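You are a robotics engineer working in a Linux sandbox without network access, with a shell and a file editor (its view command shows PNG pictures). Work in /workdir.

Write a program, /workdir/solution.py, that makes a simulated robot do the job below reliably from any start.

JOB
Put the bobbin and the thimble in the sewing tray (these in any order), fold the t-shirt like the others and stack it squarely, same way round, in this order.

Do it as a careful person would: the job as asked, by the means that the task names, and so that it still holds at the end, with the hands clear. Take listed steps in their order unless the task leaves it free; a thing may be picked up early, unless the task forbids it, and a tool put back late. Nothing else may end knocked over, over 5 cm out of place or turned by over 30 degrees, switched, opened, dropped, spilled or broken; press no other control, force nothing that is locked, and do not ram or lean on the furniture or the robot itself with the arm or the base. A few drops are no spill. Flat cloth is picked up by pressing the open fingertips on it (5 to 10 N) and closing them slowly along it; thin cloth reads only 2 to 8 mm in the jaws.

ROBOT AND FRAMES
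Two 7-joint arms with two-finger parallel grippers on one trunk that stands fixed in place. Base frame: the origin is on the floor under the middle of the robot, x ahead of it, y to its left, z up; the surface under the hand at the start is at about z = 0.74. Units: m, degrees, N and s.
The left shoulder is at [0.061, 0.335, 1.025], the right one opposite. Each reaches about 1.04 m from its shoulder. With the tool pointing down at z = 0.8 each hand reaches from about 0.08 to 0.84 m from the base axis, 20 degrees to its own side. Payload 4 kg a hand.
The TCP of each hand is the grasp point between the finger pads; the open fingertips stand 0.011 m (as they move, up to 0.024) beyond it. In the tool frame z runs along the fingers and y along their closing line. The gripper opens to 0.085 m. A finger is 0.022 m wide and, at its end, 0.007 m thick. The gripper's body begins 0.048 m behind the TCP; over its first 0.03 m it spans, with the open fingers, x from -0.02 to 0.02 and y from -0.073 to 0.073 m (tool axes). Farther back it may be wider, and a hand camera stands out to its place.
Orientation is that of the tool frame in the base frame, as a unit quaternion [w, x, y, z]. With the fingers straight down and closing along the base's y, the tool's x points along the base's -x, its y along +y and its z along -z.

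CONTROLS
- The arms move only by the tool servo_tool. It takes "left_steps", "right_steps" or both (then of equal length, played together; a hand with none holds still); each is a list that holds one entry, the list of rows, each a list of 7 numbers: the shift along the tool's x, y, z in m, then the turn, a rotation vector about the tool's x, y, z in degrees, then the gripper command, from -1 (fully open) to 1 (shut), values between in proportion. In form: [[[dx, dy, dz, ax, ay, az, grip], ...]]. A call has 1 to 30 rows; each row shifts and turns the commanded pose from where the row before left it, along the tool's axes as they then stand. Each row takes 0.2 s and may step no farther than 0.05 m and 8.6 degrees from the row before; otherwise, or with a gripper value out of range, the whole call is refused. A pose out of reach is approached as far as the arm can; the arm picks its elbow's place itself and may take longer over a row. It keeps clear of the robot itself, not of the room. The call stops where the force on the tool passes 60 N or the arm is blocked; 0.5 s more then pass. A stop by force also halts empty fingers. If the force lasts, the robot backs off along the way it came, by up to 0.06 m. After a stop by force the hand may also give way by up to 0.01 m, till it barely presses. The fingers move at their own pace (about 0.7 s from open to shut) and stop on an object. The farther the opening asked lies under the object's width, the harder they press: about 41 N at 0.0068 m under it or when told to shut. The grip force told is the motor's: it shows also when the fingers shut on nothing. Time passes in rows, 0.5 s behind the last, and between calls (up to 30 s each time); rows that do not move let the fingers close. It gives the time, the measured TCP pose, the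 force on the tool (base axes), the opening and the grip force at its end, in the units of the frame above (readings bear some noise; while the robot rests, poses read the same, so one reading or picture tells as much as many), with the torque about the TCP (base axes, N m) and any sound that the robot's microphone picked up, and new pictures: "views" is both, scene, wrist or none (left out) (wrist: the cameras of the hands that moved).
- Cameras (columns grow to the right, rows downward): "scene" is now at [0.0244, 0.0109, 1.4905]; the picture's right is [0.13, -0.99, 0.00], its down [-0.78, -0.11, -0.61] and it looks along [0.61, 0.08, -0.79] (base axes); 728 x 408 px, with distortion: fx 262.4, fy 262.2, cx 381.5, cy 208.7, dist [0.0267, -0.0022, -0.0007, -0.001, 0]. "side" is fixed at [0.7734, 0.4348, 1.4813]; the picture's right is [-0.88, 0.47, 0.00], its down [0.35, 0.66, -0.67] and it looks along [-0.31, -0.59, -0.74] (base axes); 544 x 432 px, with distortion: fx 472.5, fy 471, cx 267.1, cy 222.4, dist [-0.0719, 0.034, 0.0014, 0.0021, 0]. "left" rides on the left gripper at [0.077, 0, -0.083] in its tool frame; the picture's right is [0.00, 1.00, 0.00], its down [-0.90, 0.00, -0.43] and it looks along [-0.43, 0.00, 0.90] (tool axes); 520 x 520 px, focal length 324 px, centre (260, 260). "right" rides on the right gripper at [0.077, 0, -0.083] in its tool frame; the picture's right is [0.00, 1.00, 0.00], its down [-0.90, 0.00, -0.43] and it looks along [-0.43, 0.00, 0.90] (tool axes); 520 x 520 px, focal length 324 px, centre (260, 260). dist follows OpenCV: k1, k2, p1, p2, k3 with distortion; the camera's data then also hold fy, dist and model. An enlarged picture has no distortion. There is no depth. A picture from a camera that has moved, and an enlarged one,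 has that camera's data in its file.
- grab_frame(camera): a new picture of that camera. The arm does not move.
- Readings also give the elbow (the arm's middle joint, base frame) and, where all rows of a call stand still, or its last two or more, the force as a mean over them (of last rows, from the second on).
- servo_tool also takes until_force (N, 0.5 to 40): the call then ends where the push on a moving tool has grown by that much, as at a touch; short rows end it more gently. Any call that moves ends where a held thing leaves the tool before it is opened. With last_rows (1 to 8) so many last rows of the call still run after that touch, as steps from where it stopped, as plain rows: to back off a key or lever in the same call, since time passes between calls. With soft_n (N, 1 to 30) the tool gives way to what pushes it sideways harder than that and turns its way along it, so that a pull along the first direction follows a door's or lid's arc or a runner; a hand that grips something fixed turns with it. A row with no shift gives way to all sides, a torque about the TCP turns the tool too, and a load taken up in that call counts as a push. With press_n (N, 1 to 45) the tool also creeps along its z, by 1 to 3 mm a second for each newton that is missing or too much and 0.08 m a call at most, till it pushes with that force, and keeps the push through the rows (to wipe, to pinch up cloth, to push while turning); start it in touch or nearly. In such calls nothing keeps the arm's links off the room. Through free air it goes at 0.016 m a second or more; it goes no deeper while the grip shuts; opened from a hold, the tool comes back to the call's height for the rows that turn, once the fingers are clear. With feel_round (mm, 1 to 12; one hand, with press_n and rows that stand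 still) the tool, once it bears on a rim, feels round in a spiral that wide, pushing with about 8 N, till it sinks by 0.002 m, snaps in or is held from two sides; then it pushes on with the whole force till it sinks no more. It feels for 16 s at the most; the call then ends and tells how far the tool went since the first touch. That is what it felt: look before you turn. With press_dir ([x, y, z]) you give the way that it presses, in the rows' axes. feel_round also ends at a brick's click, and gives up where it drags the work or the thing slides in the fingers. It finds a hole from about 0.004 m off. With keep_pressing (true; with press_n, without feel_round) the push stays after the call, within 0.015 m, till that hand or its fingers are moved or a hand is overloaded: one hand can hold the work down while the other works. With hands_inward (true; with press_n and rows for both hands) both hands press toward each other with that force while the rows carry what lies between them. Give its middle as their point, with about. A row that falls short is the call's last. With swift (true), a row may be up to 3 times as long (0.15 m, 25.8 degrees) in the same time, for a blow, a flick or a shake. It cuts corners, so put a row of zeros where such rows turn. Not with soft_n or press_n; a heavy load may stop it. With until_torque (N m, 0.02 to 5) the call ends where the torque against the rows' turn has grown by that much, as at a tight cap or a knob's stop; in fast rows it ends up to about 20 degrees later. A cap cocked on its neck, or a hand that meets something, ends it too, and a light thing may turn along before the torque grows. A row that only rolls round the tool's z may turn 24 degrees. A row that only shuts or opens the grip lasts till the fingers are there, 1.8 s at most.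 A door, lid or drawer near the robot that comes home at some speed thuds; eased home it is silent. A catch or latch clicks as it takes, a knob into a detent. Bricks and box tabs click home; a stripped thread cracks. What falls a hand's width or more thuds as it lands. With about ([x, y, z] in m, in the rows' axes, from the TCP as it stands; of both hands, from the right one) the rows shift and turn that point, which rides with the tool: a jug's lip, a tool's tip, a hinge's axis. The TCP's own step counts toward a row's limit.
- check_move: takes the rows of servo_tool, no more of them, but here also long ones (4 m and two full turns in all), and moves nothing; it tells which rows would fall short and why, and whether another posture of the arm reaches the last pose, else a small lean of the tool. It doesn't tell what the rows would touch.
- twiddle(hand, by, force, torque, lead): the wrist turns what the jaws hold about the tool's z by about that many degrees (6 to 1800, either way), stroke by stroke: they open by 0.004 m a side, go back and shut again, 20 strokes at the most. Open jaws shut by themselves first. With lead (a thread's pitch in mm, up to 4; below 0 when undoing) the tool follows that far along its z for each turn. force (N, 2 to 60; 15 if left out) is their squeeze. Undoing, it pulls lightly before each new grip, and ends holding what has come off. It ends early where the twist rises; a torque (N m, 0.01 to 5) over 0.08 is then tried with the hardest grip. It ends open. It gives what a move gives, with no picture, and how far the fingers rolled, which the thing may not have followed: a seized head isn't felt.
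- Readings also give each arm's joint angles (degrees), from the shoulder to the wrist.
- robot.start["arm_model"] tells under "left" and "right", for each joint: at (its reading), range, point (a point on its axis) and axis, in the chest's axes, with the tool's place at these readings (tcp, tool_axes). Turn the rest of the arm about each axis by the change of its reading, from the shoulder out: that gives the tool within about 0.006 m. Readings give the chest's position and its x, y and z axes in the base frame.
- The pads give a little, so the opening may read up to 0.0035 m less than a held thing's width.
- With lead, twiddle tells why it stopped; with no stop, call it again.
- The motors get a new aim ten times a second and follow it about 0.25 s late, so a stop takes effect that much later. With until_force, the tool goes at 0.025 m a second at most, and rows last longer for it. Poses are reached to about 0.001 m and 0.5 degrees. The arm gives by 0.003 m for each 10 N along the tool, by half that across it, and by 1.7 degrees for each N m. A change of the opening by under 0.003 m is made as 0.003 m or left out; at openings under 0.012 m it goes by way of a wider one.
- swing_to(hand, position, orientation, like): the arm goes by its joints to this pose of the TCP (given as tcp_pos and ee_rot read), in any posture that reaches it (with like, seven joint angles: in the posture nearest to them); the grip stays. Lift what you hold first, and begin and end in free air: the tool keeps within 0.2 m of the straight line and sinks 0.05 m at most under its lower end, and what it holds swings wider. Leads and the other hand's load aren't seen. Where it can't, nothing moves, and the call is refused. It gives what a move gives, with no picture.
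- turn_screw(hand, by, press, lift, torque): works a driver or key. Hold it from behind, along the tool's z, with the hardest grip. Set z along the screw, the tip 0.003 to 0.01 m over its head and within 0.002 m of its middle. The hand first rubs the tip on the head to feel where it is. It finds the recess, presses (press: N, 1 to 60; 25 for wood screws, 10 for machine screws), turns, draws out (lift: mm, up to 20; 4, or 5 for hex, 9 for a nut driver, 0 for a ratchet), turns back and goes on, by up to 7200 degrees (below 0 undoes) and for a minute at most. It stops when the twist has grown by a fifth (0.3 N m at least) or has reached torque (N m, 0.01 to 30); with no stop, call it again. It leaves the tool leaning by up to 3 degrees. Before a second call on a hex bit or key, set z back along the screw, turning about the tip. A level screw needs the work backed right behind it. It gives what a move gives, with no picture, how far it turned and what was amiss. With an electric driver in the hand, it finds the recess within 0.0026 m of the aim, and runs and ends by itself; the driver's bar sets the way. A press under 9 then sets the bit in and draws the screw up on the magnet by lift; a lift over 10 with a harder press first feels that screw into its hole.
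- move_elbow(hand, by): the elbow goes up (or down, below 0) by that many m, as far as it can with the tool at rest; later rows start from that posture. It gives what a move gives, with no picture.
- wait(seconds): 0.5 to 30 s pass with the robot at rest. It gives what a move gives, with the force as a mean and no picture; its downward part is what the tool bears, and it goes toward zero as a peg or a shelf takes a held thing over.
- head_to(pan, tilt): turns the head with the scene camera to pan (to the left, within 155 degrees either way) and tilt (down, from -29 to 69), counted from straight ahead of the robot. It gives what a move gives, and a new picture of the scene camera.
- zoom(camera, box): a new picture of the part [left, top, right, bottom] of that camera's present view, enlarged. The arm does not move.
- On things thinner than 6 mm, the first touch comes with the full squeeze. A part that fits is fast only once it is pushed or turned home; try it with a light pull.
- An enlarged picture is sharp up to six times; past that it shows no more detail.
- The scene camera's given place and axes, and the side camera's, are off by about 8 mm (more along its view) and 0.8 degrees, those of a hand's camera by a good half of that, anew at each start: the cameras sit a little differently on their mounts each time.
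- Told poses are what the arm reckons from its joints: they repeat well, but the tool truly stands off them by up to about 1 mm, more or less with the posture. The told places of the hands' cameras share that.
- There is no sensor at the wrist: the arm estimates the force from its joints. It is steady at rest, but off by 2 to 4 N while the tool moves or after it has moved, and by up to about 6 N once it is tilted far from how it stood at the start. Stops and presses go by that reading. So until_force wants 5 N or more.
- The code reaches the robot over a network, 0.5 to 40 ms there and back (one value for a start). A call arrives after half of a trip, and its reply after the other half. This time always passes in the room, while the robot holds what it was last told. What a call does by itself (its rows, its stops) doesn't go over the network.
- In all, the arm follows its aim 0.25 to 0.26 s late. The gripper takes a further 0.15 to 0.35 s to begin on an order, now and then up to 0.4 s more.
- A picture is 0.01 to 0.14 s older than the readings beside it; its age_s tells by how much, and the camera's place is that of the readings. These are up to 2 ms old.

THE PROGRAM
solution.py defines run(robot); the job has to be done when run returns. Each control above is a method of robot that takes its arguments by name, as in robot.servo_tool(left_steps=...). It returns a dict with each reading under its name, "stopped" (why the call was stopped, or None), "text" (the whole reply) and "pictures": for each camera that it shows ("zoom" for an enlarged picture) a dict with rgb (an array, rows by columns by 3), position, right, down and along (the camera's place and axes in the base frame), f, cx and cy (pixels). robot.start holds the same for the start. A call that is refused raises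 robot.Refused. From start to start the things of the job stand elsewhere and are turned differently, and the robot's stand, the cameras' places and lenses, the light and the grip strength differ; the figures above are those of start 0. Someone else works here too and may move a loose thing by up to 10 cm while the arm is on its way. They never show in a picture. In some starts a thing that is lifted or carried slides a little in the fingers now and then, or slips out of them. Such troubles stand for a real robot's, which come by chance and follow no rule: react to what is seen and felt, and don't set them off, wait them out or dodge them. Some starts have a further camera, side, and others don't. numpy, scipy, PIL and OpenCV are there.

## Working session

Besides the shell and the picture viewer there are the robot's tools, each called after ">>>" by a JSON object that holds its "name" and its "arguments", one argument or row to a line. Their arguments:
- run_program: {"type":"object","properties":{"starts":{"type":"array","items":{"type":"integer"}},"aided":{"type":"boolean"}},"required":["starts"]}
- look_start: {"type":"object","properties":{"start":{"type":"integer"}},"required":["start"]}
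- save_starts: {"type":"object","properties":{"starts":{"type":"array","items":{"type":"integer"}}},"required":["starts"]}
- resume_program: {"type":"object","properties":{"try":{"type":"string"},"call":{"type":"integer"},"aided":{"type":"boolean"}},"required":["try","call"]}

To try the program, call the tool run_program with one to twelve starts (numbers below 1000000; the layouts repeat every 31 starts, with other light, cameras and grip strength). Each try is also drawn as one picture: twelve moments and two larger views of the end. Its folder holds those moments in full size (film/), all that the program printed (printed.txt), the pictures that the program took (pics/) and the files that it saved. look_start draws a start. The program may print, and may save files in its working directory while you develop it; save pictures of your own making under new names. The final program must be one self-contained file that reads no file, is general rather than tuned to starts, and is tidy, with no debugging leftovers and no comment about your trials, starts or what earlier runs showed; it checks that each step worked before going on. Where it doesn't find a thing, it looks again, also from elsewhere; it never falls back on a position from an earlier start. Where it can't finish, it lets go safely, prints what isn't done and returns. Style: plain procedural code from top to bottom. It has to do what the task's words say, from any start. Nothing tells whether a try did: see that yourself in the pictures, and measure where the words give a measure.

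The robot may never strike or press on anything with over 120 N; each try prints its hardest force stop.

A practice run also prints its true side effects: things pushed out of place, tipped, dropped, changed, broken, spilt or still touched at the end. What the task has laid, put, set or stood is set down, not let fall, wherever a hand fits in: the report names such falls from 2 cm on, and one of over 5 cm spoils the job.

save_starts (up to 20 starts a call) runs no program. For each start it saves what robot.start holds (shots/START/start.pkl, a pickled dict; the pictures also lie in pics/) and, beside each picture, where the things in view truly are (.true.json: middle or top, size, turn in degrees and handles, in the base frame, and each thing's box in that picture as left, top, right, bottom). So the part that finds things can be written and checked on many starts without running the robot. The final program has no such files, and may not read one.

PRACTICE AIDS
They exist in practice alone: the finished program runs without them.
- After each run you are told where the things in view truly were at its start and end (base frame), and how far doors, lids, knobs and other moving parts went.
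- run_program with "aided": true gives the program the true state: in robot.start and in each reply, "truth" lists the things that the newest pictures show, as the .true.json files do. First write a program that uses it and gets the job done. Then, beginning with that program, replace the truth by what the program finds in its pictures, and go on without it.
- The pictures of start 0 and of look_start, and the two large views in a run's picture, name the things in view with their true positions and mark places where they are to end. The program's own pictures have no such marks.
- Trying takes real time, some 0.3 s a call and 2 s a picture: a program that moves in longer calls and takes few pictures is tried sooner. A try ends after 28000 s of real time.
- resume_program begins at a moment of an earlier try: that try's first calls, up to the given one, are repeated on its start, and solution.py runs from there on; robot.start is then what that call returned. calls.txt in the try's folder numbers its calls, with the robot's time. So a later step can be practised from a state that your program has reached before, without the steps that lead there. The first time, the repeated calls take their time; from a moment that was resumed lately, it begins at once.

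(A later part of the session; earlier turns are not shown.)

>>> {"name": "run_program", "arguments": {
  "starts": [24,55,86,117,148,179],
  "aided": true
}}

```text
start 24: the program ran to its end; ended at 390 s after 225 calls; force stops 0; side effects: none; picture: runs/018_start24/film.png
truly, at the start (base frame, m): bobbin middle [0.526, -0.02, 0.759], turned 74.0 degrees; tee tray top [0.482, 0.09, 0.744], turned 0.0 degrees; thimble middle [0.277, -0.133, 0.751], turned -174.0 degrees; baby t-shirt middle [0.555, -0.17, 0.763], its own corners (two of the hem, then the upper outer ends) [[0.618, -0.208, 0.775], [0.469, -0.236, 0.742], [0.524, -0.078, 0.741], [0.634, -0.188, 0.767]], the middle of its top edge [0.628, -0.203, 0.742], 25% lying open; sewing tray middle [0.482, 0.09, 0.754], turned 0.0 degrees; reel divider middle [0.443, 0.24, 0.771], turned 0.0 degrees; end cheek middle [0.405, 0.225, 0.771], turned 0.0 degrees; reel divider middle [0.481, 0.24, 0.771], turned 0.0 degrees; end cheek middle [0.519, 0.225, 0.771], turned 0.0 degrees; reel divider middle [0.367, 0.24, 0.771], turned 0.0 degrees; reel divider middle [0.557, 0.24, 0.771], turned 0.0 degrees; upright holder middle [0.462, 0.24, 0.747], turned 0.0 degrees; folded baby t-shirt middle [0.621, -0.421, 0.77], turned -85.0 degrees; folded baby t-shirt middle [0.631, -0.414, 0.75], turned -88.0 degrees
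truly, at the end (base frame, m): bobbin middle [0.509, 0.09, 0.763], turned 73.0 degrees; tee tray top [0.482, 0.09, 0.744], turned 0.0 degrees; thimble middle [0.454, 0.091, 0.755], turned -176.0 degrees; baby t-shirt middle [0.45, -0.178, 0.745], its own corners (two of the hem, then the upper outer ends) [[0.519, -0.356, 0.742], [0.292, -0.306, 0.742], [0.289, -0.059, 0.749], [0.655, -0.178, 0.746]], the middle of its top edge [0.498, -0.032, 0.742], 90% lying open; end cheek middle [0.405, 0.225, 0.771], turned 0.0 degrees; reel divider middle [0.367, 0.24, 0.771], turned 0.0 degrees; reel divider middle [0.443, 0.24, 0.771], turned 0.0 degrees; reel divider middle [0.481, 0.24, 0.771], turned 0.0 degrees; upright holder middle [0.462, 0.24, 0.747], turned 0.0 degrees; end cheek middle [0.519, 0.225, 0.771], turned 0.0 degrees; reel divider middle [0.557, 0.24, 0.771], turned 0.0 degrees; rod knob middle [0.367, 0.425, 0.759], turned -180.0 degrees; guide bar middle [0.336, 0.425, 0.764], turned -180.0 degrees; reel rod middle [0.4, 0.428, 0.764], turned -180.0 degrees; rod holder middle [0.367, 0.425, 0.752], turned -90.0 degrees; dispenser board middle [0.531, 0.425, 0.75], turned -90.0 degrees

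start 55: the program ran to its end; ended at 398 s after 225 calls; force stops 0; side effects: none; picture: runs/018_start55/film.png
truly, at the start (base frame, m): bobbin middle [0.526, -0.02, 0.759], turned 74.0 degrees; tee tray top [0.482, 0.09, 0.744], turned 0.0 degrees; thimble middle [0.277, -0.133, 0.751], turned -174.0 degrees; baby t-shirt middle [0.555, -0.17, 0.763], its own corners (two of the hem, then the upper outer ends) [[0.618, -0.208, 0.775], [0.469, -0.237, 0.742], [0.524, -0.078, 0.741], [0.634, -0.188, 0.767]], the middle of its top edge [0.628, -0.203, 0.742], 25% lying open; sewing tray middle [0.482, 0.09, 0.754], turned 0.0 degrees; folded baby t-shirt middle [0.621, -0.421, 0.77], turned -85.0 degrees; reel divider middle [0.443, 0.24, 0.771], turned 0.0 degrees; end cheek middle [0.405, 0.225, 0.771], turned 0.0 degrees; reel divider middle [0.481, 0.24, 0.771], turned 0.0 degrees; end cheek middle [0.519, 0.225, 0.771], turned 0.0 degrees; folded baby t-shirt middle [0.631, -0.414, 0.75], turned -88.0 degrees; reel divider middle [0.367, 0.24, 0.771], turned 0.0 degrees; reel divider middle [0.557, 0.24, 0.771], turned 0.0 degrees; upright holder middle [0.462, 0.24, 0.747], turned 0.0 degrees
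truly, at the end (base frame, m): bobbin middle [0.613, -0.002, 0.759], turned 82.0 degrees; tee tray top [0.482, 0.09, 0.744], turned 0.0 degrees; thimble middle [0.455, 0.091, 0.755], turned -177.0 degrees; baby t-shirt middle [0.447, -0.186, 0.744], its own corners (two of the hem, then the upper outer ends) [[0.532, -0.361, 0.743], [0.315, -0.322, 0.742], [0.275, -0.057, 0.744], [0.657, -0.166, 0.743]], the middle of its top edge [0.488, -0.039, 0.742], 95% lying open; reel divider middle [0.367, 0.24, 0.771], turned 0.0 degrees; end cheek middle [0.405, 0.225, 0.771], turned 0.0 degrees; reel divider middle [0.443, 0.24, 0.771], turned 0.0 degrees; reel divider middle [0.481, 0.24, 0.771], turned 0.0 degrees; upright holder middle [0.462, 0.24, 0.747], turned 0.0 degrees; end cheek middle [0.519, 0.225, 0.771], turned 0.0 degrees; rod knob middle [0.368, 0.425, 0.759], turned -180.0 degrees; reel divider middle [0.557, 0.24, 0.771], turned 0.0 degrees; guide bar middle [0.336, 0.425, 0.764], turned -180.0 degrees; reel rod middle [0.4, 0.428, 0.764], turned -180.0 degrees; rod holder middle [0.367, 0.425, 0.752], turned -90.0 degrees; dispenser board middle [0.531, 0.425, 0.75], turned -90.0 degrees

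start 86: the program ran to its end; ended at 427 s after 226 calls; force stops 0; side effects: none; picture: runs/018_start86/film.png
truly, at the start (base frame, m): bobbin middle [0.526, -0.02, 0.759], turned 74.0 degrees; tee tray top [0.482, 0.09, 0.744], turned 0.0 degrees; thimble middle [0.277, -0.133, 0.751], turned -174.0 degrees; baby t-shirt middle [0.555, -0.17, 0.763], its own corners (two of the hem, then the upper outer ends) [[0.618, -0.208, 0.775], [0.469, -0.237, 0.742], [0.524, -0.078, 0.741], [0.634, -0.188, 0.767]], the middle of its top edge [0.628, -0.203, 0.742], 25% lying open; sewing tray middle [0.482, 0.09, 0.754], turned 0.0 degrees; end cheek middle [0.519, 0.225, 0.771], turned 0.0 degrees; reel divider middle [0.557, 0.24, 0.771], turned 0.0 degrees; reel divider middle [0.481, 0.24, 0.771], turned 0.0 degrees; reel divider middle [0.443, 0.24, 0.771], turned 0.0 degrees; end cheek middle [0.405, 0.225, 0.771], turned 0.0 degrees; upright holder middle [0.462, 0.24, 0.747], turned 0.0 degrees; reel divider middle [0.367, 0.24, 0.771], turned 0.0 degrees; folded baby t-shirt middle [0.621, -0.421, 0.77], turned -85.0 degrees; folded baby t-shirt middle [0.631, -0.414, 0.75], turned -88.0 degrees; dispenser board middle [0.531, 0.425, 0.75], turned -90.0 degrees; dispenser leaflet middle [0.761, 0.425, 0.873], turned -90.0 degrees
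truly, at the end (base frame, m): bobbin middle [0.586, 0.014, 0.759], turned 75.0 degrees; tee tray top [0.482, 0.09, 0.744], turned 0.0 degrees; thimble middle [0.453, 0.091, 0.755], turned -177.0 degrees; baby t-shirt middle [0.454, -0.178, 0.745], its own corners (two of the hem, then the upper outer ends) [[0.528, -0.345, 0.744], [0.305, -0.307, 0.742], [0.29, -0.065, 0.749], [0.662, -0.169, 0.749]], the middle of its top edge [0.5, -0.032, 0.742], 91% lying open; reel divider middle [0.367, 0.24, 0.771], turned 0.0 degrees; end cheek middle [0.405, 0.225, 0.771], turned 0.0 degrees; reel divider middle [0.443, 0.24, 0.771], turned 0.0 degrees; reel divider middle [0.481, 0.24, 0.771], turned 0.0 degrees; upright holder middle [0.462, 0.24, 0.747], turned 0.0 degrees; end cheek middle [0.519, 0.225, 0.771], turned 0.0 degrees; rod knob middle [0.368, 0.425, 0.759], turned -180.0 degrees; reel divider middle [0.557, 0.24, 0.771], turned 0.0 degrees; guide bar middle [0.336, 0.425, 0.764], turned -180.0 degrees; reel rod middle [0.4, 0.428, 0.764], turned -180.0 degrees; rod holder middle [0.367, 0.425, 0.752], turned -90.0 degrees; dispenser board middle [0.531, 0.425, 0.75], turned -90.0 degrees

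start 117: the program ran to its end; ended at 421 s after 218 calls; force stops 0; side effects: none; picture: runs/018_start117/film.png
truly, at the start (base frame, m): bobbin middle [0.526, -0.02, 0.759], turned 74.0 degrees; tee tray top [0.482, 0.09, 0.744], turned 0.0 degrees; thimble middle [0.277, -0.133, 0.751], turned -174.0 degrees; baby t-shirt middle [0.555, -0.17, 0.763], its own corners (two of the hem, then the upper outer ends) [[0.618, -0.208, 0.775], [0.469, -0.237, 0.742], [0.524, -0.078, 0.741], [0.634, -0.188, 0.767]], the middle of its top edge [0.628, -0.203, 0.742], 25% lying open; folded baby t-shirt middle [0.621, -0.421, 0.77], turned -85.0 degrees; folded baby t-shirt middle [0.631, -0.414, 0.75], turned -88.0 degrees; sewing tray middle [0.482, 0.09, 0.754], turned 0.0 degrees; reel divider middle [0.443, 0.24, 0.771], turned 0.0 degrees; end cheek middle [0.405, 0.225, 0.771], turned 0.0 degrees; reel divider middle [0.481, 0.24, 0.771], turned 0.0 degrees; end cheek middle [0.519, 0.225, 0.771], turned 0.0 degrees; reel divider middle [0.367, 0.24, 0.771], turned 0.0 degrees; reel divider middle [0.557, 0.24, 0.771], turned 0.0 degrees; upright holder middle [0.462, 0.24, 0.747], turned 0.0 degrees
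truly, at the end (base frame, m): bobbin middle [0.51, 0.089, 0.763], turned 72.0 degrees; tee tray top [0.482, 0.09, 0.744], turned 0.0 degrees; thimble middle [0.454, 0.092, 0.755], turned -177.0 degrees; baby t-shirt middle [0.455, -0.171, 0.744], its own corners (two of the hem, then the upper outer ends) [[0.547, -0.343, 0.744], [0.314, -0.318, 0.742], [0.281, -0.073, 0.749], [0.667, -0.138, 0.744]], the middle of its top edge [0.486, -0.02, 0.742], 94% lying open; end cheek middle [0.405, 0.225, 0.771], turned 0.0 degrees; reel divider middle [0.367, 0.24, 0.771], turned 0.0 degrees; reel divider middle [0.443, 0.24, 0.771], turned 0.0 degrees; reel divider middle [0.481, 0.24, 0.771], turned 0.0 degrees; upright holder middle [0.462, 0.24, 0.747], turned 0.0 degrees; end cheek middle [0.519, 0.225, 0.771], turned 0.0 degrees; reel divider middle [0.557, 0.24, 0.771], turned 0.0 degrees; rod knob middle [0.368, 0.425, 0.759], turned -180.0 degrees; guide bar middle [0.336, 0.425, 0.764], turned -180.0 degrees; reel rod middle [0.4, 0.428, 0.764], turned -180.0 degrees; rod holder middle [0.367, 0.425, 0.752], turned -90.0 degrees; dispenser board middle [0.531, 0.425, 0.75], turned -90.0 degrees

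start 148: the program ran to its end; ended at 415 s after 219 calls; force stops 0; side effects: none; picture: runs/018_start148/film.png
truly, at the start (base frame, m): bobbin middle [0.526, -0.02, 0.759], turned 74.0 degrees; tee tray top [0.482, 0.09, 0.744], turned 0.0 degrees; thimble middle [0.277, -0.133, 0.751], turned -174.0 degrees; baby t-shirt middle [0.555, -0.17, 0.763], its own corners (two of the hem, then the upper outer ends) [[0.618, -0.208, 0.775], [0.469, -0.236, 0.742], [0.524, -0.078, 0.741], [0.634, -0.188, 0.767]], the middle of its top edge [0.628, -0.203, 0.742], 25% lying open; folded baby t-shirt middle [0.621, -0.421, 0.77], turned -85.0 degrees; sewing tray middle [0.482, 0.09, 0.754], turned 0.0 degrees; folded baby t-shirt middle [0.631, -0.414, 0.75], turned -88.0 degrees; reel divider middle [0.443, 0.24, 0.771], turned 0.0 degrees; end cheek middle [0.405, 0.225, 0.771], turned 0.0 degrees; reel divider middle [0.481, 0.24, 0.771], turned 0.0 degrees; end cheek middle [0.519, 0.225, 0.771], turned 0.0 degrees; reel divider middle [0.367, 0.24, 0.771], turned 0.0 degrees; reel divider middle [0.557, 0.24, 0.771], turned 0.0 degrees; upright holder middle [0.462, 0.24, 0.747], turned 0.0 degrees
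truly, at the end (base frame, m): bobbin middle [0.511, 0.09, 0.763], turned 71.0 degrees; tee tray top [0.482, 0.09, 0.744], turned 0.0 degrees; thimble middle [0.456, 0.09, 0.755], turned -178.0 degrees; baby t-shirt middle [0.485, -0.163, 0.745], its own corners (two of the hem, then the upper outer ends) [[0.526, -0.336, 0.754], [0.349, -0.303, 0.742], [0.314, -0.03, 0.746], [0.675, -0.17, 0.744]], the middle of its top edge [0.53, -0.016, 0.742], 90% lying open; end cheek middle [0.405, 0.225, 0.771], turned 0.0 degrees; reel divider middle [0.367, 0.24, 0.771], turned 0.0 degrees; reel divider middle [0.443, 0.24, 0.771], turned 0.0 degrees; reel divider middle [0.481, 0.24, 0.771], turned 0.0 degrees; upright holder middle [0.462, 0.24, 0.747], turned 0.0 degrees; end cheek middle [0.519, 0.225, 0.771], turned 0.0 degrees; reel divider middle [0.557, 0.24, 0.771], turned 0.0 degrees; rod knob middle [0.367, 0.425, 0.759], turned -180.0 degrees; guide bar middle [0.336, 0.425, 0.764], turned -180.0 degrees; reel rod middle [0.4, 0.428, 0.764], turned -180.0 degrees; rod holder middle [0.367, 0.425, 0.752], turned -90.0 degrees; dispenser board middle [0.531, 0.425, 0.75], turned -90.0 degrees

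start 179: the program ran to its end; ended at 102 s after 42 calls; force stops 0; side effects: none; picture: runs/018_start179/film.png
truly, at the start (base frame, m): bobbin middle [0.526, -0.02, 0.759], turned 74.0 degrees; tee tray top [0.482, 0.09, 0.744], turned 0.0 degrees; thimble middle [0.277, -0.133, 0.751], turned -174.0 degrees; baby t-shirt middle [0.555, -0.17, 0.763], its own corners (two of the hem, then the upper outer ends) [[0.618, -0.208, 0.775], [0.469, -0.237, 0.742], [0.524, -0.078, 0.741], [0.634, -0.188, 0.767]], the middle of its top edge [0.628, -0.203, 0.742], 25% lying open; sewing tray middle [0.482, 0.09, 0.754], turned 0.0 degrees; reel divider middle [0.443, 0.24, 0.771], turned 0.0 degrees; end cheek middle [0.405, 0.225, 0.771], turned 0.0 degrees; reel divider middle [0.481, 0.24, 0.771], turned 0.0 degrees; end cheek middle [0.519, 0.225, 0.771], turned 0.0 degrees; reel divider middle [0.367, 0.24, 0.771], turned 0.0 degrees; reel divider middle [0.557, 0.24, 0.771], turned 0.0 degrees; upright holder middle [0.462, 0.24, 0.747], turned 0.0 degrees; folded baby t-shirt middle [0.621, -0.421, 0.77], turned -85.0 degrees; folded baby t-shirt middle [0.631, -0.414, 0.75], turned -88.0 degrees
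truly, at the end (base frame, m): bobbin middle [0.582, -0.006, 0.759], turned 70.0 degrees; tee tray top [0.482, 0.09, 0.744], turned 0.0 degrees; thimble middle [0.454, 0.091, 0.755], turned -176.0 degrees; baby t-shirt middle [0.472, -0.154, 0.745], its own corners (two of the hem, then the upper outer ends) [[0.573, -0.304, 0.75], [0.344, -0.308, 0.742], [0.279, -0.042, 0.744], [0.681, -0.11, 0.751]], the middle of its top edge [0.493, -0.009, 0.742], 94% lying open; reel divider middle [0.367, 0.24, 0.771], turned 0.0 degrees; end cheek middle [0.405, 0.225, 0.771], turned 0.0 degrees; reel divider middle [0.443, 0.24, 0.771], turned 0.0 degrees; reel divider middle [0.481, 0.24, 0.771], turned 0.0 degrees; upright holder middle [0.462, 0.24, 0.747], turned 0.0 degrees; end cheek middle [0.519, 0.225, 0.771], turned 0.0 degrees; rod knob middle [0.368, 0.425, 0.759], turned -180.0 degrees; reel divider middle [0.557, 0.24, 0.771], turned 0.0 degrees; guide bar middle [0.336, 0.425, 0.764], turned -180.0 degrees; reel rod middle [0.4, 0.428, 0.764], turned -180.0 degrees; rod holder middle [0.367, 0.425, 0.752], turned -90.0 degrees; dispenser board middle [0.531, 0.425, 0.75], turned -90.0 degrees
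EXC
```

```bash
cd /workdir && ls && ls runs | tail -20 && for s in 24 55 86 117 148 179; do echo "=== $s"; cat runs/018_start$s/log.txt | cut -c1-220 | tail -60; done
```

```text
dev
pics
runs
shots
solution.py
src
start0
tmp
016_start179
016_start210
016_start24
016_start241
016_start55
016_start86
017_start117
017_start148
017_start179
017_start210
017_start24
017_start241
017_start55
017_start86
018_start117
018_start148
018_start179
018_start24
018_start55
018_start86
=== 24
variant 0
mount [ 3.5  0.6 -4.7] [-0.24 -0.35 -0.34] [123, 21, 15, 13, 35, 43] rms 0.6717100859242567 h [ 6.36  13.713 27.527 36.791]
closed left t=61.0 [ 0.523 -0.081  0.745 -6.321  8.219 -0.913] F [-1.5, 0.0, 5.3] open 0.0017 gf 39.5 J [42.3, 53.6, -3.6, 76.0, 11.5, 44.5, 134.2]
closed right t=66.8 [  0.478  -0.238   0.742 -58.31    0.112   0.2  ] F [-0.3, 1.2, 6.8] open 0.0017 gf 39.9 J [6.8, 40.3, -7.6, 109.9, 9.4, 30.3, 101.0]
f0 fit [ 0.451 -0.324] 84.7881617888172 miss 0.006834750444072392 0.03924870584589617 area 0.08756354096554836 truth corner gaps [ 2.366  3.154  0.419 33.419  0.999]
PINCH 0 (0.022, -0.003, 0, 0, 7) site 0 right F 4.4 z 0.7419 open 0.0028 0.0028 None
PINCH 7 (0.022, 0.003, 8, 0, 7) site 1 right F 0.9 z 0.7449 open 0.0020 0.0020 None
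PINCH 14 (0.03, -0.003, 5, 35, 7) site 2 right F 0.3 z 0.7489 open 0.0028 0.0025 None
PINCH 1 (0.022, -0.003, 8, 0, 7) site 3 right F 3.3 z 0.7417 open 0.0011 0.0011 None
PINCH 8 (0.016, 0.009, 0, 0, 7) site 4 right F 6.4 z 0.7421 open 0.0000 0.0000 None
PINCH 15 (0.022, 0.009, 12, 0, 7) site 5 right F 6.1 z 0.7449 open 0.0017 0.0000 None
PINCH 2 (0.022, -0.003, 16, 0, 7) site 6 right F 3.9 z 0.7439 open 0.0000 0.0000 None
PINCH 9 (0.022, 0.009, 0, 0, 7) site 7 right F 7.6 z 0.7417 open 0.0020 0.0020 None
PINCH 16 (0.022, 0.009, -12, 0, 7) site 8 right F 2.0 z 0.7451 open 0.0000 0.0000 None
PINCH 3 (0.03, -0.003, 0, 0, 7) site 9 right F 3.1 z 0.7418 open 0.0036 0.0036 None
f1 fit [ 0.431 -0.337] 82.35656104113627 miss 0.007806713029834228 0.0377870732399901 area 0.08544059028722294 truth corner gaps [ 3.225  4.874  2.011 15.896  0.473]
PINCH 10 (0.03, 0.009, 0, 0, 7) site 0 right F 5.0 z 0.7418 open 0.0039 0.0036 None
PINCH 17 (0.022, -0.003, 4, 0, 14) site 1 right F 11.1 z 0.7425 open 0.0039 0.0020 None
PINCH 4 (0.03, -0.003, 8, 0, 7) site 2 right F 2.5 z 0.7446 open 0.0025 0.0025 None
PINCH 11 (0.022, 0.009, 0, 20, 7) site 3 right F 3.5 z 0.7448 open 0.0025 0.0025 None
PINCH 18 (0.022, 0.009, 0, 0, 14) site 4 right F 12.6 z 0.7416 open 0.0036 0.0031 None
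PINCH 5 (0.03, -0.01, 8, 0, 7) site 5 right F 1.9 z 0.7436 open 0.0000 0.0000 None
PINCH 12 (0.03, 0.009, 0, 35, 7) site 6 right F 1.9 z 0.7475 open 0.0031 0.0025 None
PINCH 19 (0.04, -0.003, 4, 0, 7) site 7 right F 1.6 z 0.7425 open 0.0025 0.0025 None
PINCH 6 (0.022, 0.003, 0, 0, 7) site 8 right F 4.5 z 0.7422 open 0.0000 0.0000 None
PINCH 13 (0.03, -0.003, 5, 20, 7) site 9 right F 2.2 z 0.7454 open 0.0028 0.0028 None
f2 fit [ 0.401 -0.339] 74.27298861350167 miss 0.00758747227892632 0.034024532054866066 area 0.08558002390424306 truth corner gaps [ 2.881  1.247  2.95  13.551  0.233]
end 390.5 real 907.6420924663544
=== 55
variant 1
mount [-2.8  1.7 -0.2] [0.24 0.33 0.09] [139, 25, 17, 18, 60, 53] rms 0.5876800447662406 h [ 5.669 11.959 31.861 39.068]
closed left t=59.8 [ 0.523 -0.082  0.745 -5.977  8.211 -1.118] F [-1.2, -0.4, 6.0] open 0.0015 gf 26.2 J [42.9, 53.6, -2.5, 75.9, 9.9, 44.2, 134.9]
closed right t=69.5 [  0.481  -0.239   0.743 -58.154   0.3    -0.167] F [0.5, 0.0, 7.1] open 0.0025 gf 9.6 J [6.8, 40.4, -7.7, 109.6, 10.3, 30.3, 100.3]
f0 fit [ 0.448 -0.325] 85.12933535121522 miss 0.006979179289926641 0.04377206219208622 area 0.08946972318695774 truth corner gaps [ 4.327  0.     7.039 29.352  0.008]
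PINCH 3 (0.03, -0.003, 0, 0, 7) site 0 right F 6.2 z 0.7418 open 0.0025 0.0025 None
PINCH 10 (0.03, 0.009, 0, 0, 7) site 1 right F 8.5 z 0.7420 open 0.0043 0.0040 None
PINCH 17 (0.022, -0.003, 4, 0, 14) site 2 right F 11.9 z 0.7425 open 0.0037 0.0037 None
PINCH 4 (0.03, -0.003, 8, 0, 7) site 3 right F 2.4 z 0.7425 open 0.0025 0.0025 None
PINCH 11 (0.022, 0.009, 0, 20, 7) site 4 right F 5.7 z 0.7459 open 0.0019 0.0019 None
PINCH 18 (0.022, 0.009, 0, 0, 14) site 5 right F 10.2 z 0.7423 open 0.0056 0.0025 None
PINCH 5 (0.03, -0.01, 8, 0, 7) site 6 right F 2.4 z 0.7427 open 0.0000 0.0000 None
PINCH 12 (0.03, 0.009, 0, 35, 7) site 7 left F 2.8 z 0.7478 open 0.0019 0.0019 None
PINCH 19 (0.04, -0.003, 4, 0, 7) site 8 left F 2.4 z 0.7427 open 0.0015 0.0015 None
PINCH 6 (0.022, 0.003, 0, 0, 7) site 9 right F 2.8 z 0.7428 open 0.0025 0.0025 None
f1 fit [ 0.427 -0.335] 79.71075360798721 miss 0.007978229473918099 0.03913119666596763 area 0.08761385052305233 truth corner gaps [10.827 13.092  1.42  27.416  0.543]
PINCH 13 (0.03, -0.003, 5, 20, 7) site 0 left F 1.1 z 0.7450 open 0.0028 0.0028 None
PINCH 0 (0.022, -0.003, 0, 0, 7) site 1 right F 7.5 z 0.7423 open 0.0028 0.0025 None
PINCH 7 (0.022, 0.003, 8, 0, 7) site 2 right F 6.0 z 0.7447 open 0.0003 0.0003 None
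PINCH 14 (0.03, -0.003, 5, 35, 7) site 3 right F 1.0 z 0.7499 open 0.0019 0.0015 None
PINCH 1 (0.022, -0.003, 8, 0, 7) site 4 right F 5.8 z 0.7443 open 0.0019 0.0019 None
PINCH 8 (0.016, 0.009, 0, 0, 7) site 5 right F 5.2 z 0.7426 open 0.0000 0.0000 None
PINCH 15 (0.022, 0.009, 12, 0, 7) site 6 right F 0.6 z 0.7436 open 0.0000 0.0000 None
PINCH 2 (0.022, -0.003, 16, 0, 7) site 7 right F 2.3 z 0.7451 open 0.0000 0.0000 None
PINCH 9 (0.022, 0.009, 0, 0, 7) site 8 right F 5.7 z 0.7426 open 0.0047 0.0025 None
PINCH 16 (0.022, 0.009, -12, 0, 7) site 9 right F 7.4 z 0.7451 open 0.0000 0.0000 None
f2 fit [ 0.404 -0.348] 77.46736386263444 miss 0.007838123135440725 0.03847586417960833 area 0.0914197514248549 truth corner gaps [14.49   8.911  0.543 15.975  0.309]
end 397.9 real 926.4589514732361
=== 86
variant 2
mount [ 1.7 -1.8 -7.5] [ 0.36 -0.43  0.05] [103, 11, 15, 8, 32, 23] rms 0.6999697842456372 h [ 6.256 14.849 27.569 35.525]
closed left t=68.0 [ 0.522 -0.083  0.743 -6.436  8.078 -1.373] F [-1.4, 2.3, 6.8] open 0.002 gf 32.9 J [42.7, 53.7, -2.7, 76.1, 9.8, 43.9, 135.4]
closed right t=73.8 [  0.478  -0.24    0.742 -57.742   0.412   0.035] F [-0.4, 3.3, 6.8] open 0.0015 gf 32.4 J [8.2, 40.1, -5.5, 110.2, 7.2, 29.7, 103.6]
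f0 fit [ 0.448 -0.325] 83.80454450197601 miss 0.006485889888795466 0.039328237896064995 area 0.08817396920559802 truth corner gaps [ 0.516  1.693  2.578 21.882  2.992]
PINCH 6 (0.022, 0.003, 0, 0, 7) site 0 right F 9.0 z 0.7419 open 0.0027 0.0025 None
PINCH 13 (0.03, -0.003, 5, 20, 7) site 1 right F -0.5 z 0.7447 open 0.0045 0.0040 None
PINCH 0 (0.022, -0.003, 0, 0, 7) site 2 right F 9.3 z 0.7415 open 0.0040 0.0020 None
PINCH 7 (0.022, 0.003, 8, 0, 7) site 3 right F 5.2 z 0.7419 open 0.0045 0.0027 None
PINCH 14 (0.03, -0.003, 5, 35, 7) site 4 right F 2.2 z 0.7490 open 0.0020 0.0020 None
PINCH 1 (0.022, -0.003, 8, 0, 7) site 5 right F 4.8 z 0.7438 open 0.0000 0.0000 None
PINCH 8 (0.016, 0.009, 0, 0, 7) site 6 right F 6.8 z 0.7420 open 0.0005 0.0000 None
PINCH 15 (0.022, 0.009, 12, 0, 7) site 7 right F 4.1 z 0.7430 open 0.0020 0.0020 None
PINCH 2 (0.022, -0.003, 16, 0, 7) site 8 left F 3.7 z 0.7434 open 0.0020 0.0020 None
PINCH 9 (0.022, 0.009, 0, 0, 7) site 9 right F 7.2 z 0.7420 open 0.0020 0.0020 None
f1 fit [ 0.436 -0.337] 82.19059705682525 miss 0.007676067192603643 0.041124286124014066 area 0.08631715060532819 truth corner gaps [ 3.418  4.218  0.846 18.303  2.597]
PINCH 16 (0.022, 0.009, -12, 0, 7) site 0 right F 8.5 z 0.7449 open 0.0025 0.0025 None
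PINCH 3 (0.03, -0.003, 0, 0, 7) site 1 right F 8.7 z 0.7414 open 0.0040 0.0040 None
PINCH 10 (0.03, 0.009, 0, 0, 7) site 2 right F 7.4 z 0.7414 open 0.0035 0.0035 None
PINCH 17 (0.022, -0.003, 4, 0, 14) site 3 right F 13.5 z 0.7408 open 0.0035 0.0035 None
PINCH 4 (0.03, -0.003, 8, 0, 7) site 4 right F 4.9 z 0.7438 open 0.0027 0.0027 None
PINCH 11 (0.022, 0.009, 0, 20, 7) site 5 right F 5.9 z 0.7456 open 0.0027 0.0013 None
PINCH 18 (0.022, 0.009, 0, 0, 14) site 6 right F 15.2 z 0.7418 open 0.0040 0.0015 None
PINCH 5 (0.03, -0.01, 8, 0, 7) site 7 right F 3.0 z 0.7421 open 0.0015 0.0015 None
PINCH 12 (0.03, 0.009, 0, 35, 7) site 8 right F 3.4 z 0.7473 open 0.0015 0.0015 None
PINCH 19 (0.04, -0.003, 4, 0, 7) site 9 left F 0.5 z 0.7405 open 0.0040 0.0040 None
f2 fit [ 0.395 -0.338] 68.57948764201663 miss 0.007737593923890202 0.04185950574969276 area 0.08608013005948431 truth corner gaps [10.82   2.355  0.22  10.84   2.522]
end 427.2 real 1020.2992126941681
=== 117
variant 3
mount [ 2.   1.3 -4.6] [0.32 0.03 0.96] [139, 21, 19, 28, 55, 55] rms 0.572076031573006 h [ 7.534 15.64  33.325 38.152]
closed left t=69.7 [ 0.524 -0.083  0.744 -6.207  8.1   -1.013] F [-1.5, -0.8, 7.9] open 0.0024 gf 6.9 J [42.2, 53.9, -3.8, 75.4, 11.3, 44.8, 134.4]
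closed right t=80.2 [  0.479  -0.239   0.742 -57.998   0.256  -0.011] F [2.2, -2.1, 6.3] open 0.0027 gf 6.3 J [8.6, 40.1, -5.0, 110.0, 6.5, 29.9, 103.9]
f0 fit [ 0.446 -0.322] 84.55960562366033 miss 0.0064443620244325475 0.03849229706306331 area 0.08943449394908388 truth corner gaps [ 7.692  2.     1.078 29.775  1.955]
PINCH 9 (0.022, 0.009, 0, 0, 7) site 0 right F 3.4 z 0.7423 open 0.0020 0.0020 None
PINCH 16 (0.022, 0.009, -12, 0, 7) site 1 right F 4.8 z 0.7453 open 0.0000 0.0000 None
PINCH 3 (0.03, -0.003, 0, 0, 7) site 2 right F 3.9 z 0.7414 open 0.0027 0.0027 None
PINCH 10 (0.03, 0.009, 0, 0, 7) site 3 right F 4.1 z 0.7427 open 0.0040 0.0036 None
PINCH 17 (0.022, -0.003, 4, 0, 14) site 4 right F 8.4 z 0.7426 open 0.0020 0.0020 None
PINCH 4 (0.03, -0.003, 8, 0, 7) site 5 right F 5.4 z 0.7441 open 0.0004 0.0004 None
PINCH 11 (0.022, 0.009, 0, 20, 7) site 6 right F 4.8 z 0.7453 open 0.0024 0.0024 None
PINCH 18 (0.022, 0.009, 0, 0, 14) site 7 right F 17.0 z 0.7417 open 0.0048 0.0044 None
PINCH 5 (0.03, -0.01, 8, 0, 7) site 8 left F 1.3 z 0.7440 open 0.0000 0.0000 None
PINCH 12 (0.03, 0.009, 0, 35, 7) site 9 right F 4.2 z 0.7476 open 0.0027 0.0027 None
f1 fit [ 0.44  -0.327] 83.05534940491839 miss 0.00759083183564167 0.032887298579717235 area 0.08694317788729457 truth corner gaps [ 0.716  0.752  1.159 35.678  1.66 ]
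PINCH 19 (0.04, -0.003, 4, 0, 7) site 0 right F 2.2 z 0.7436 open 0.0024 0.0024 None
PINCH 6 (0.022, 0.003, 0, 0, 7) site 1 right F 2.7 z 0.7427 open 0.0016 0.0012 None
PINCH 13 (0.03, -0.003, 5, 20, 7) site 2 right F 3.3 z 0.7481 open 0.0024 0.0024 None
PINCH 0 (0.022, -0.003, 0, 0, 7) site 3 right F 5.0 z 0.7420 open 0.0024 0.0024 None
PINCH 7 (0.022, 0.003, 8, 0, 7) site 4 right F 3.1 z 0.7433 open 0.0020 0.0020 None
skip 14 5
PINCH 1 (0.022, -0.003, 8, 0, 7) site 6 right F 2.1 z 0.7420 open 0.0000 0.0000 None
PINCH 8 (0.016, 0.009, 0, 0, 7) site 7 right F 4.9 z 0.7422 open 0.0020 0.0016 None
PINCH 15 (0.022, 0.009, 12, 0, 7) site 8 left F 7.0 z 0.7455 open 0.0016 0.0016 None
PINCH 2 (0.022, -0.003, 16, 0, 7) site 9 left F 3.1 z 0.7464 open 0.0024 0.0024 None
f2 fit [ 0.422 -0.338] 79.78858293229155 miss 0.007232929414990004 0.029957011723606968 area 0.08819597260538968 truth corner gaps [15.189  0.621  2.429 26.064  1.497]
end 421.3 real 960.0833418369293
=== 148
variant 4
mount [-1.2 -0.9  6.5] [0.5  0.66 0.53] [142, 25, 16, 21, 49, 51] rms 0.6140507779606642 h [ 5.326 10.65  22.843 36.721]
closed left t=70.8 [ 0.523 -0.082  0.745 -6.436  8.312 -1.271] F [0.0, -1.2, 7.1] open 0.0026 gf 7.3 J [42.6, 53.5, -2.9, 76.2, 10.4, 43.9, 135.1]
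closed right t=77.3 [  0.478  -0.239   0.743 -57.898   0.346  -0.322] F [1.4, 2.1, 6.3] open 0.0017 gf 31.8 J [7.8, 40.1, -6.8, 110.1, 9.6, 30.1, 100.9]
f0 fit [ 0.447 -0.321] 84.65781288610475 miss 0.008112812630369432 0.042194463241491835 area 0.0838947136061658 truth corner gaps [14.152  3.302  2.384 32.113  2.   ]
PINCH 12 (0.03, 0.009, 0, 35, 7) site 0 right F 0.7 z 0.7484 open 0.0033 0.0033 None
PINCH 19 (0.04, -0.003, 4, 0, 7) site 1 right F 1.0 z 0.7415 open 0.0036 0.0036 None
PINCH 6 (0.022, 0.003, 0, 0, 7) site 2 right F 9.2 z 0.7437 open 0.0043 0.0023 None
PINCH 13 (0.03, -0.003, 5, 20, 7) site 3 right F 0.7 z 0.7458 open 0.0023 0.0023 None
PINCH 0 (0.022, -0.003, 0, 0, 7) site 4 right F 4.7 z 0.7426 open 0.0026 0.0026 None
PINCH 7 (0.022, 0.003, 8, 0, 7) site 5 right F 6.6 z 0.7446 open 0.0017 0.0000 None
PINCH 14 (0.03, -0.003, 5, 35, 7) site 6 right F -0.6 z 0.7489 open 0.0017 0.0017 None
PINCH 1 (0.022, -0.003, 8, 0, 7) site 7 right F 4.5 z 0.7425 open 0.0020 0.0020 None
PINCH 8 (0.016, 0.009, 0, 0, 7) site 8 right F 4.0 z 0.7428 open 0.0026 0.0026 None
PINCH 15 (0.022, 0.009, 12, 0, 7) site 9 left F 4.3 z 0.7458 open 0.0003 0.0000 None
f1 fit [ 0.443 -0.319] 84.15763327790785 miss 0.008600689405992417 0.049343403600063736 area 0.08399142040369777 truth corner gaps [12.652  3.93   0.788 32.149  2.633]
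UNSAFE travel 0.009309406716276086
PINCH 2 (0.022, -0.003, 16, 0, 7) site 0 left F 1.8 z 0.7450 open 0.0020 0.0020 None
UNSAFE travel 0.009774423014725336
PINCH 9 (0.022, 0.009, 0, 0, 7) site 1 right F 3.0 z 0.7428 open 0.0026 0.0026 None
PINCH 16 (0.022, 0.009, -12, 0, 7) site 2 right F 5.0 z 0.7468 open 0.0033 0.0033 None
PINCH 3 (0.03, -0.003, 0, 0, 7) site 3 right F 5.5 z 0.7420 open 0.0026 0.0026 None
PINCH 10 (0.03, 0.009, 0, 0, 7) site 4 right F 4.0 z 0.7427 open 0.0043 0.0040 None
PINCH 17 (0.022, -0.003, 4, 0, 14) site 5 right F 8.4 z 0.7428 open 0.0050 0.0023 None
PINCH 4 (0.03, -0.003, 8, 0, 7) site 6 right F 3.0 z 0.7426 open 0.0023 0.0020 None
PINCH 11 (0.022, 0.009, 0, 20, 7) site 7 right F 4.3 z 0.7460 open 0.0020 0.0020 None
PINCH 18 (0.022, 0.009, 0, 0, 14) site 8 right F 9.4 z 0.7411 open 0.0000 0.0000 None
PINCH 5 (0.03, -0.01, 8, 0, 7) site 9 left F 3.5 z 0.7432 open 0.0000 0.0000 None
f2 fit [ 0.451 -0.321] 80.26688026473664 miss 0.00868565134768715 0.05485946500587964 area 0.08246853204957315 truth corner gaps [ 6.948  2.82   1.748 19.836  2.479]
end 415.4 real 970.9827857017517
=== 179
variant 5
mount [ 4.9 -4.8 -3.4] [-0.63 -0.08  0.62] [131, 16, 16, 19, 45, 45] rms 0.5983671614579319 h [ 5.254 13.484 28.766 37.779]
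closed left t=63.2 [ 0.522 -0.083  0.745 -6.207  8.1   -1.013] F [0.4, -1.8, 5.8] open 0.0013 gf 44.0 J [42.9, 53.7, -2.5, 75.7, 9.9, 44.5, 135.3]
closed right t=69.9 [  0.477  -0.24    0.743 -58.154   0.401  -0.223] F [-1.7, 0.2, 7.0] open 0.0016 gf 43.4 J [8.2, 39.9, -5.8, 110.3, 8.1, 29.8, 102.1]
f0 fit [ 0.447 -0.322] 83.75330313337753 miss 0.006639826346023851 0.03787472589597729 area 0.08795642100666423 truth corner gaps [ 2.743  2.     1.695 33.419  1.008]
Traceback (most recent call last):
  File "solution.py", line 651, in run
    try: experiment(robot)
         ~~~~~~~~~~^^^^^^^
  File "solution.py", line 778, in experiment
    goto(robot,**{h:up,oh:rest_spot(oh)})
    ~~~~^^^^^^^^^^^^^^^^^^^^^^^^^^^^^^^^^
  File "solution.py", line 682, in goto
    def goto(robot,**S): arrive(robot,{h:[s] for h,s in S.items()},{h:[elbow_up(h,s)] for h,s in S.items()})
                         ~~~~~~^^^^^^^^^^^^^^^^^^^^^^^^^^^^^^^^^^^^^^^^^^^^^^^^^^^^^^^^^^^^^^^^^^^^^^^^^^^^^
  File "solution.py", line 678, in arrive
    m=travel(robot,{h:(K[h][0],Q[h][0]) for h in K})
  File "solution.py", line 345, in travel
    note(robot.swing_to(hand=hand, position=place.tolist(), orientation=[w, x, y, z], like=joints.tolist()))
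         ~~~~~~~~~~~~~~^^^^^^^^^^^^^^^^^^^^^^^^^^^^^^^^^^^^^^^^^^^^^^^^^^^^^^^^^^^^^^^^^^^^^^^^^^^^^^^^^^^^
Refused: it found no way there; nothing moved

end 101.9 real 154.2256064414978
```

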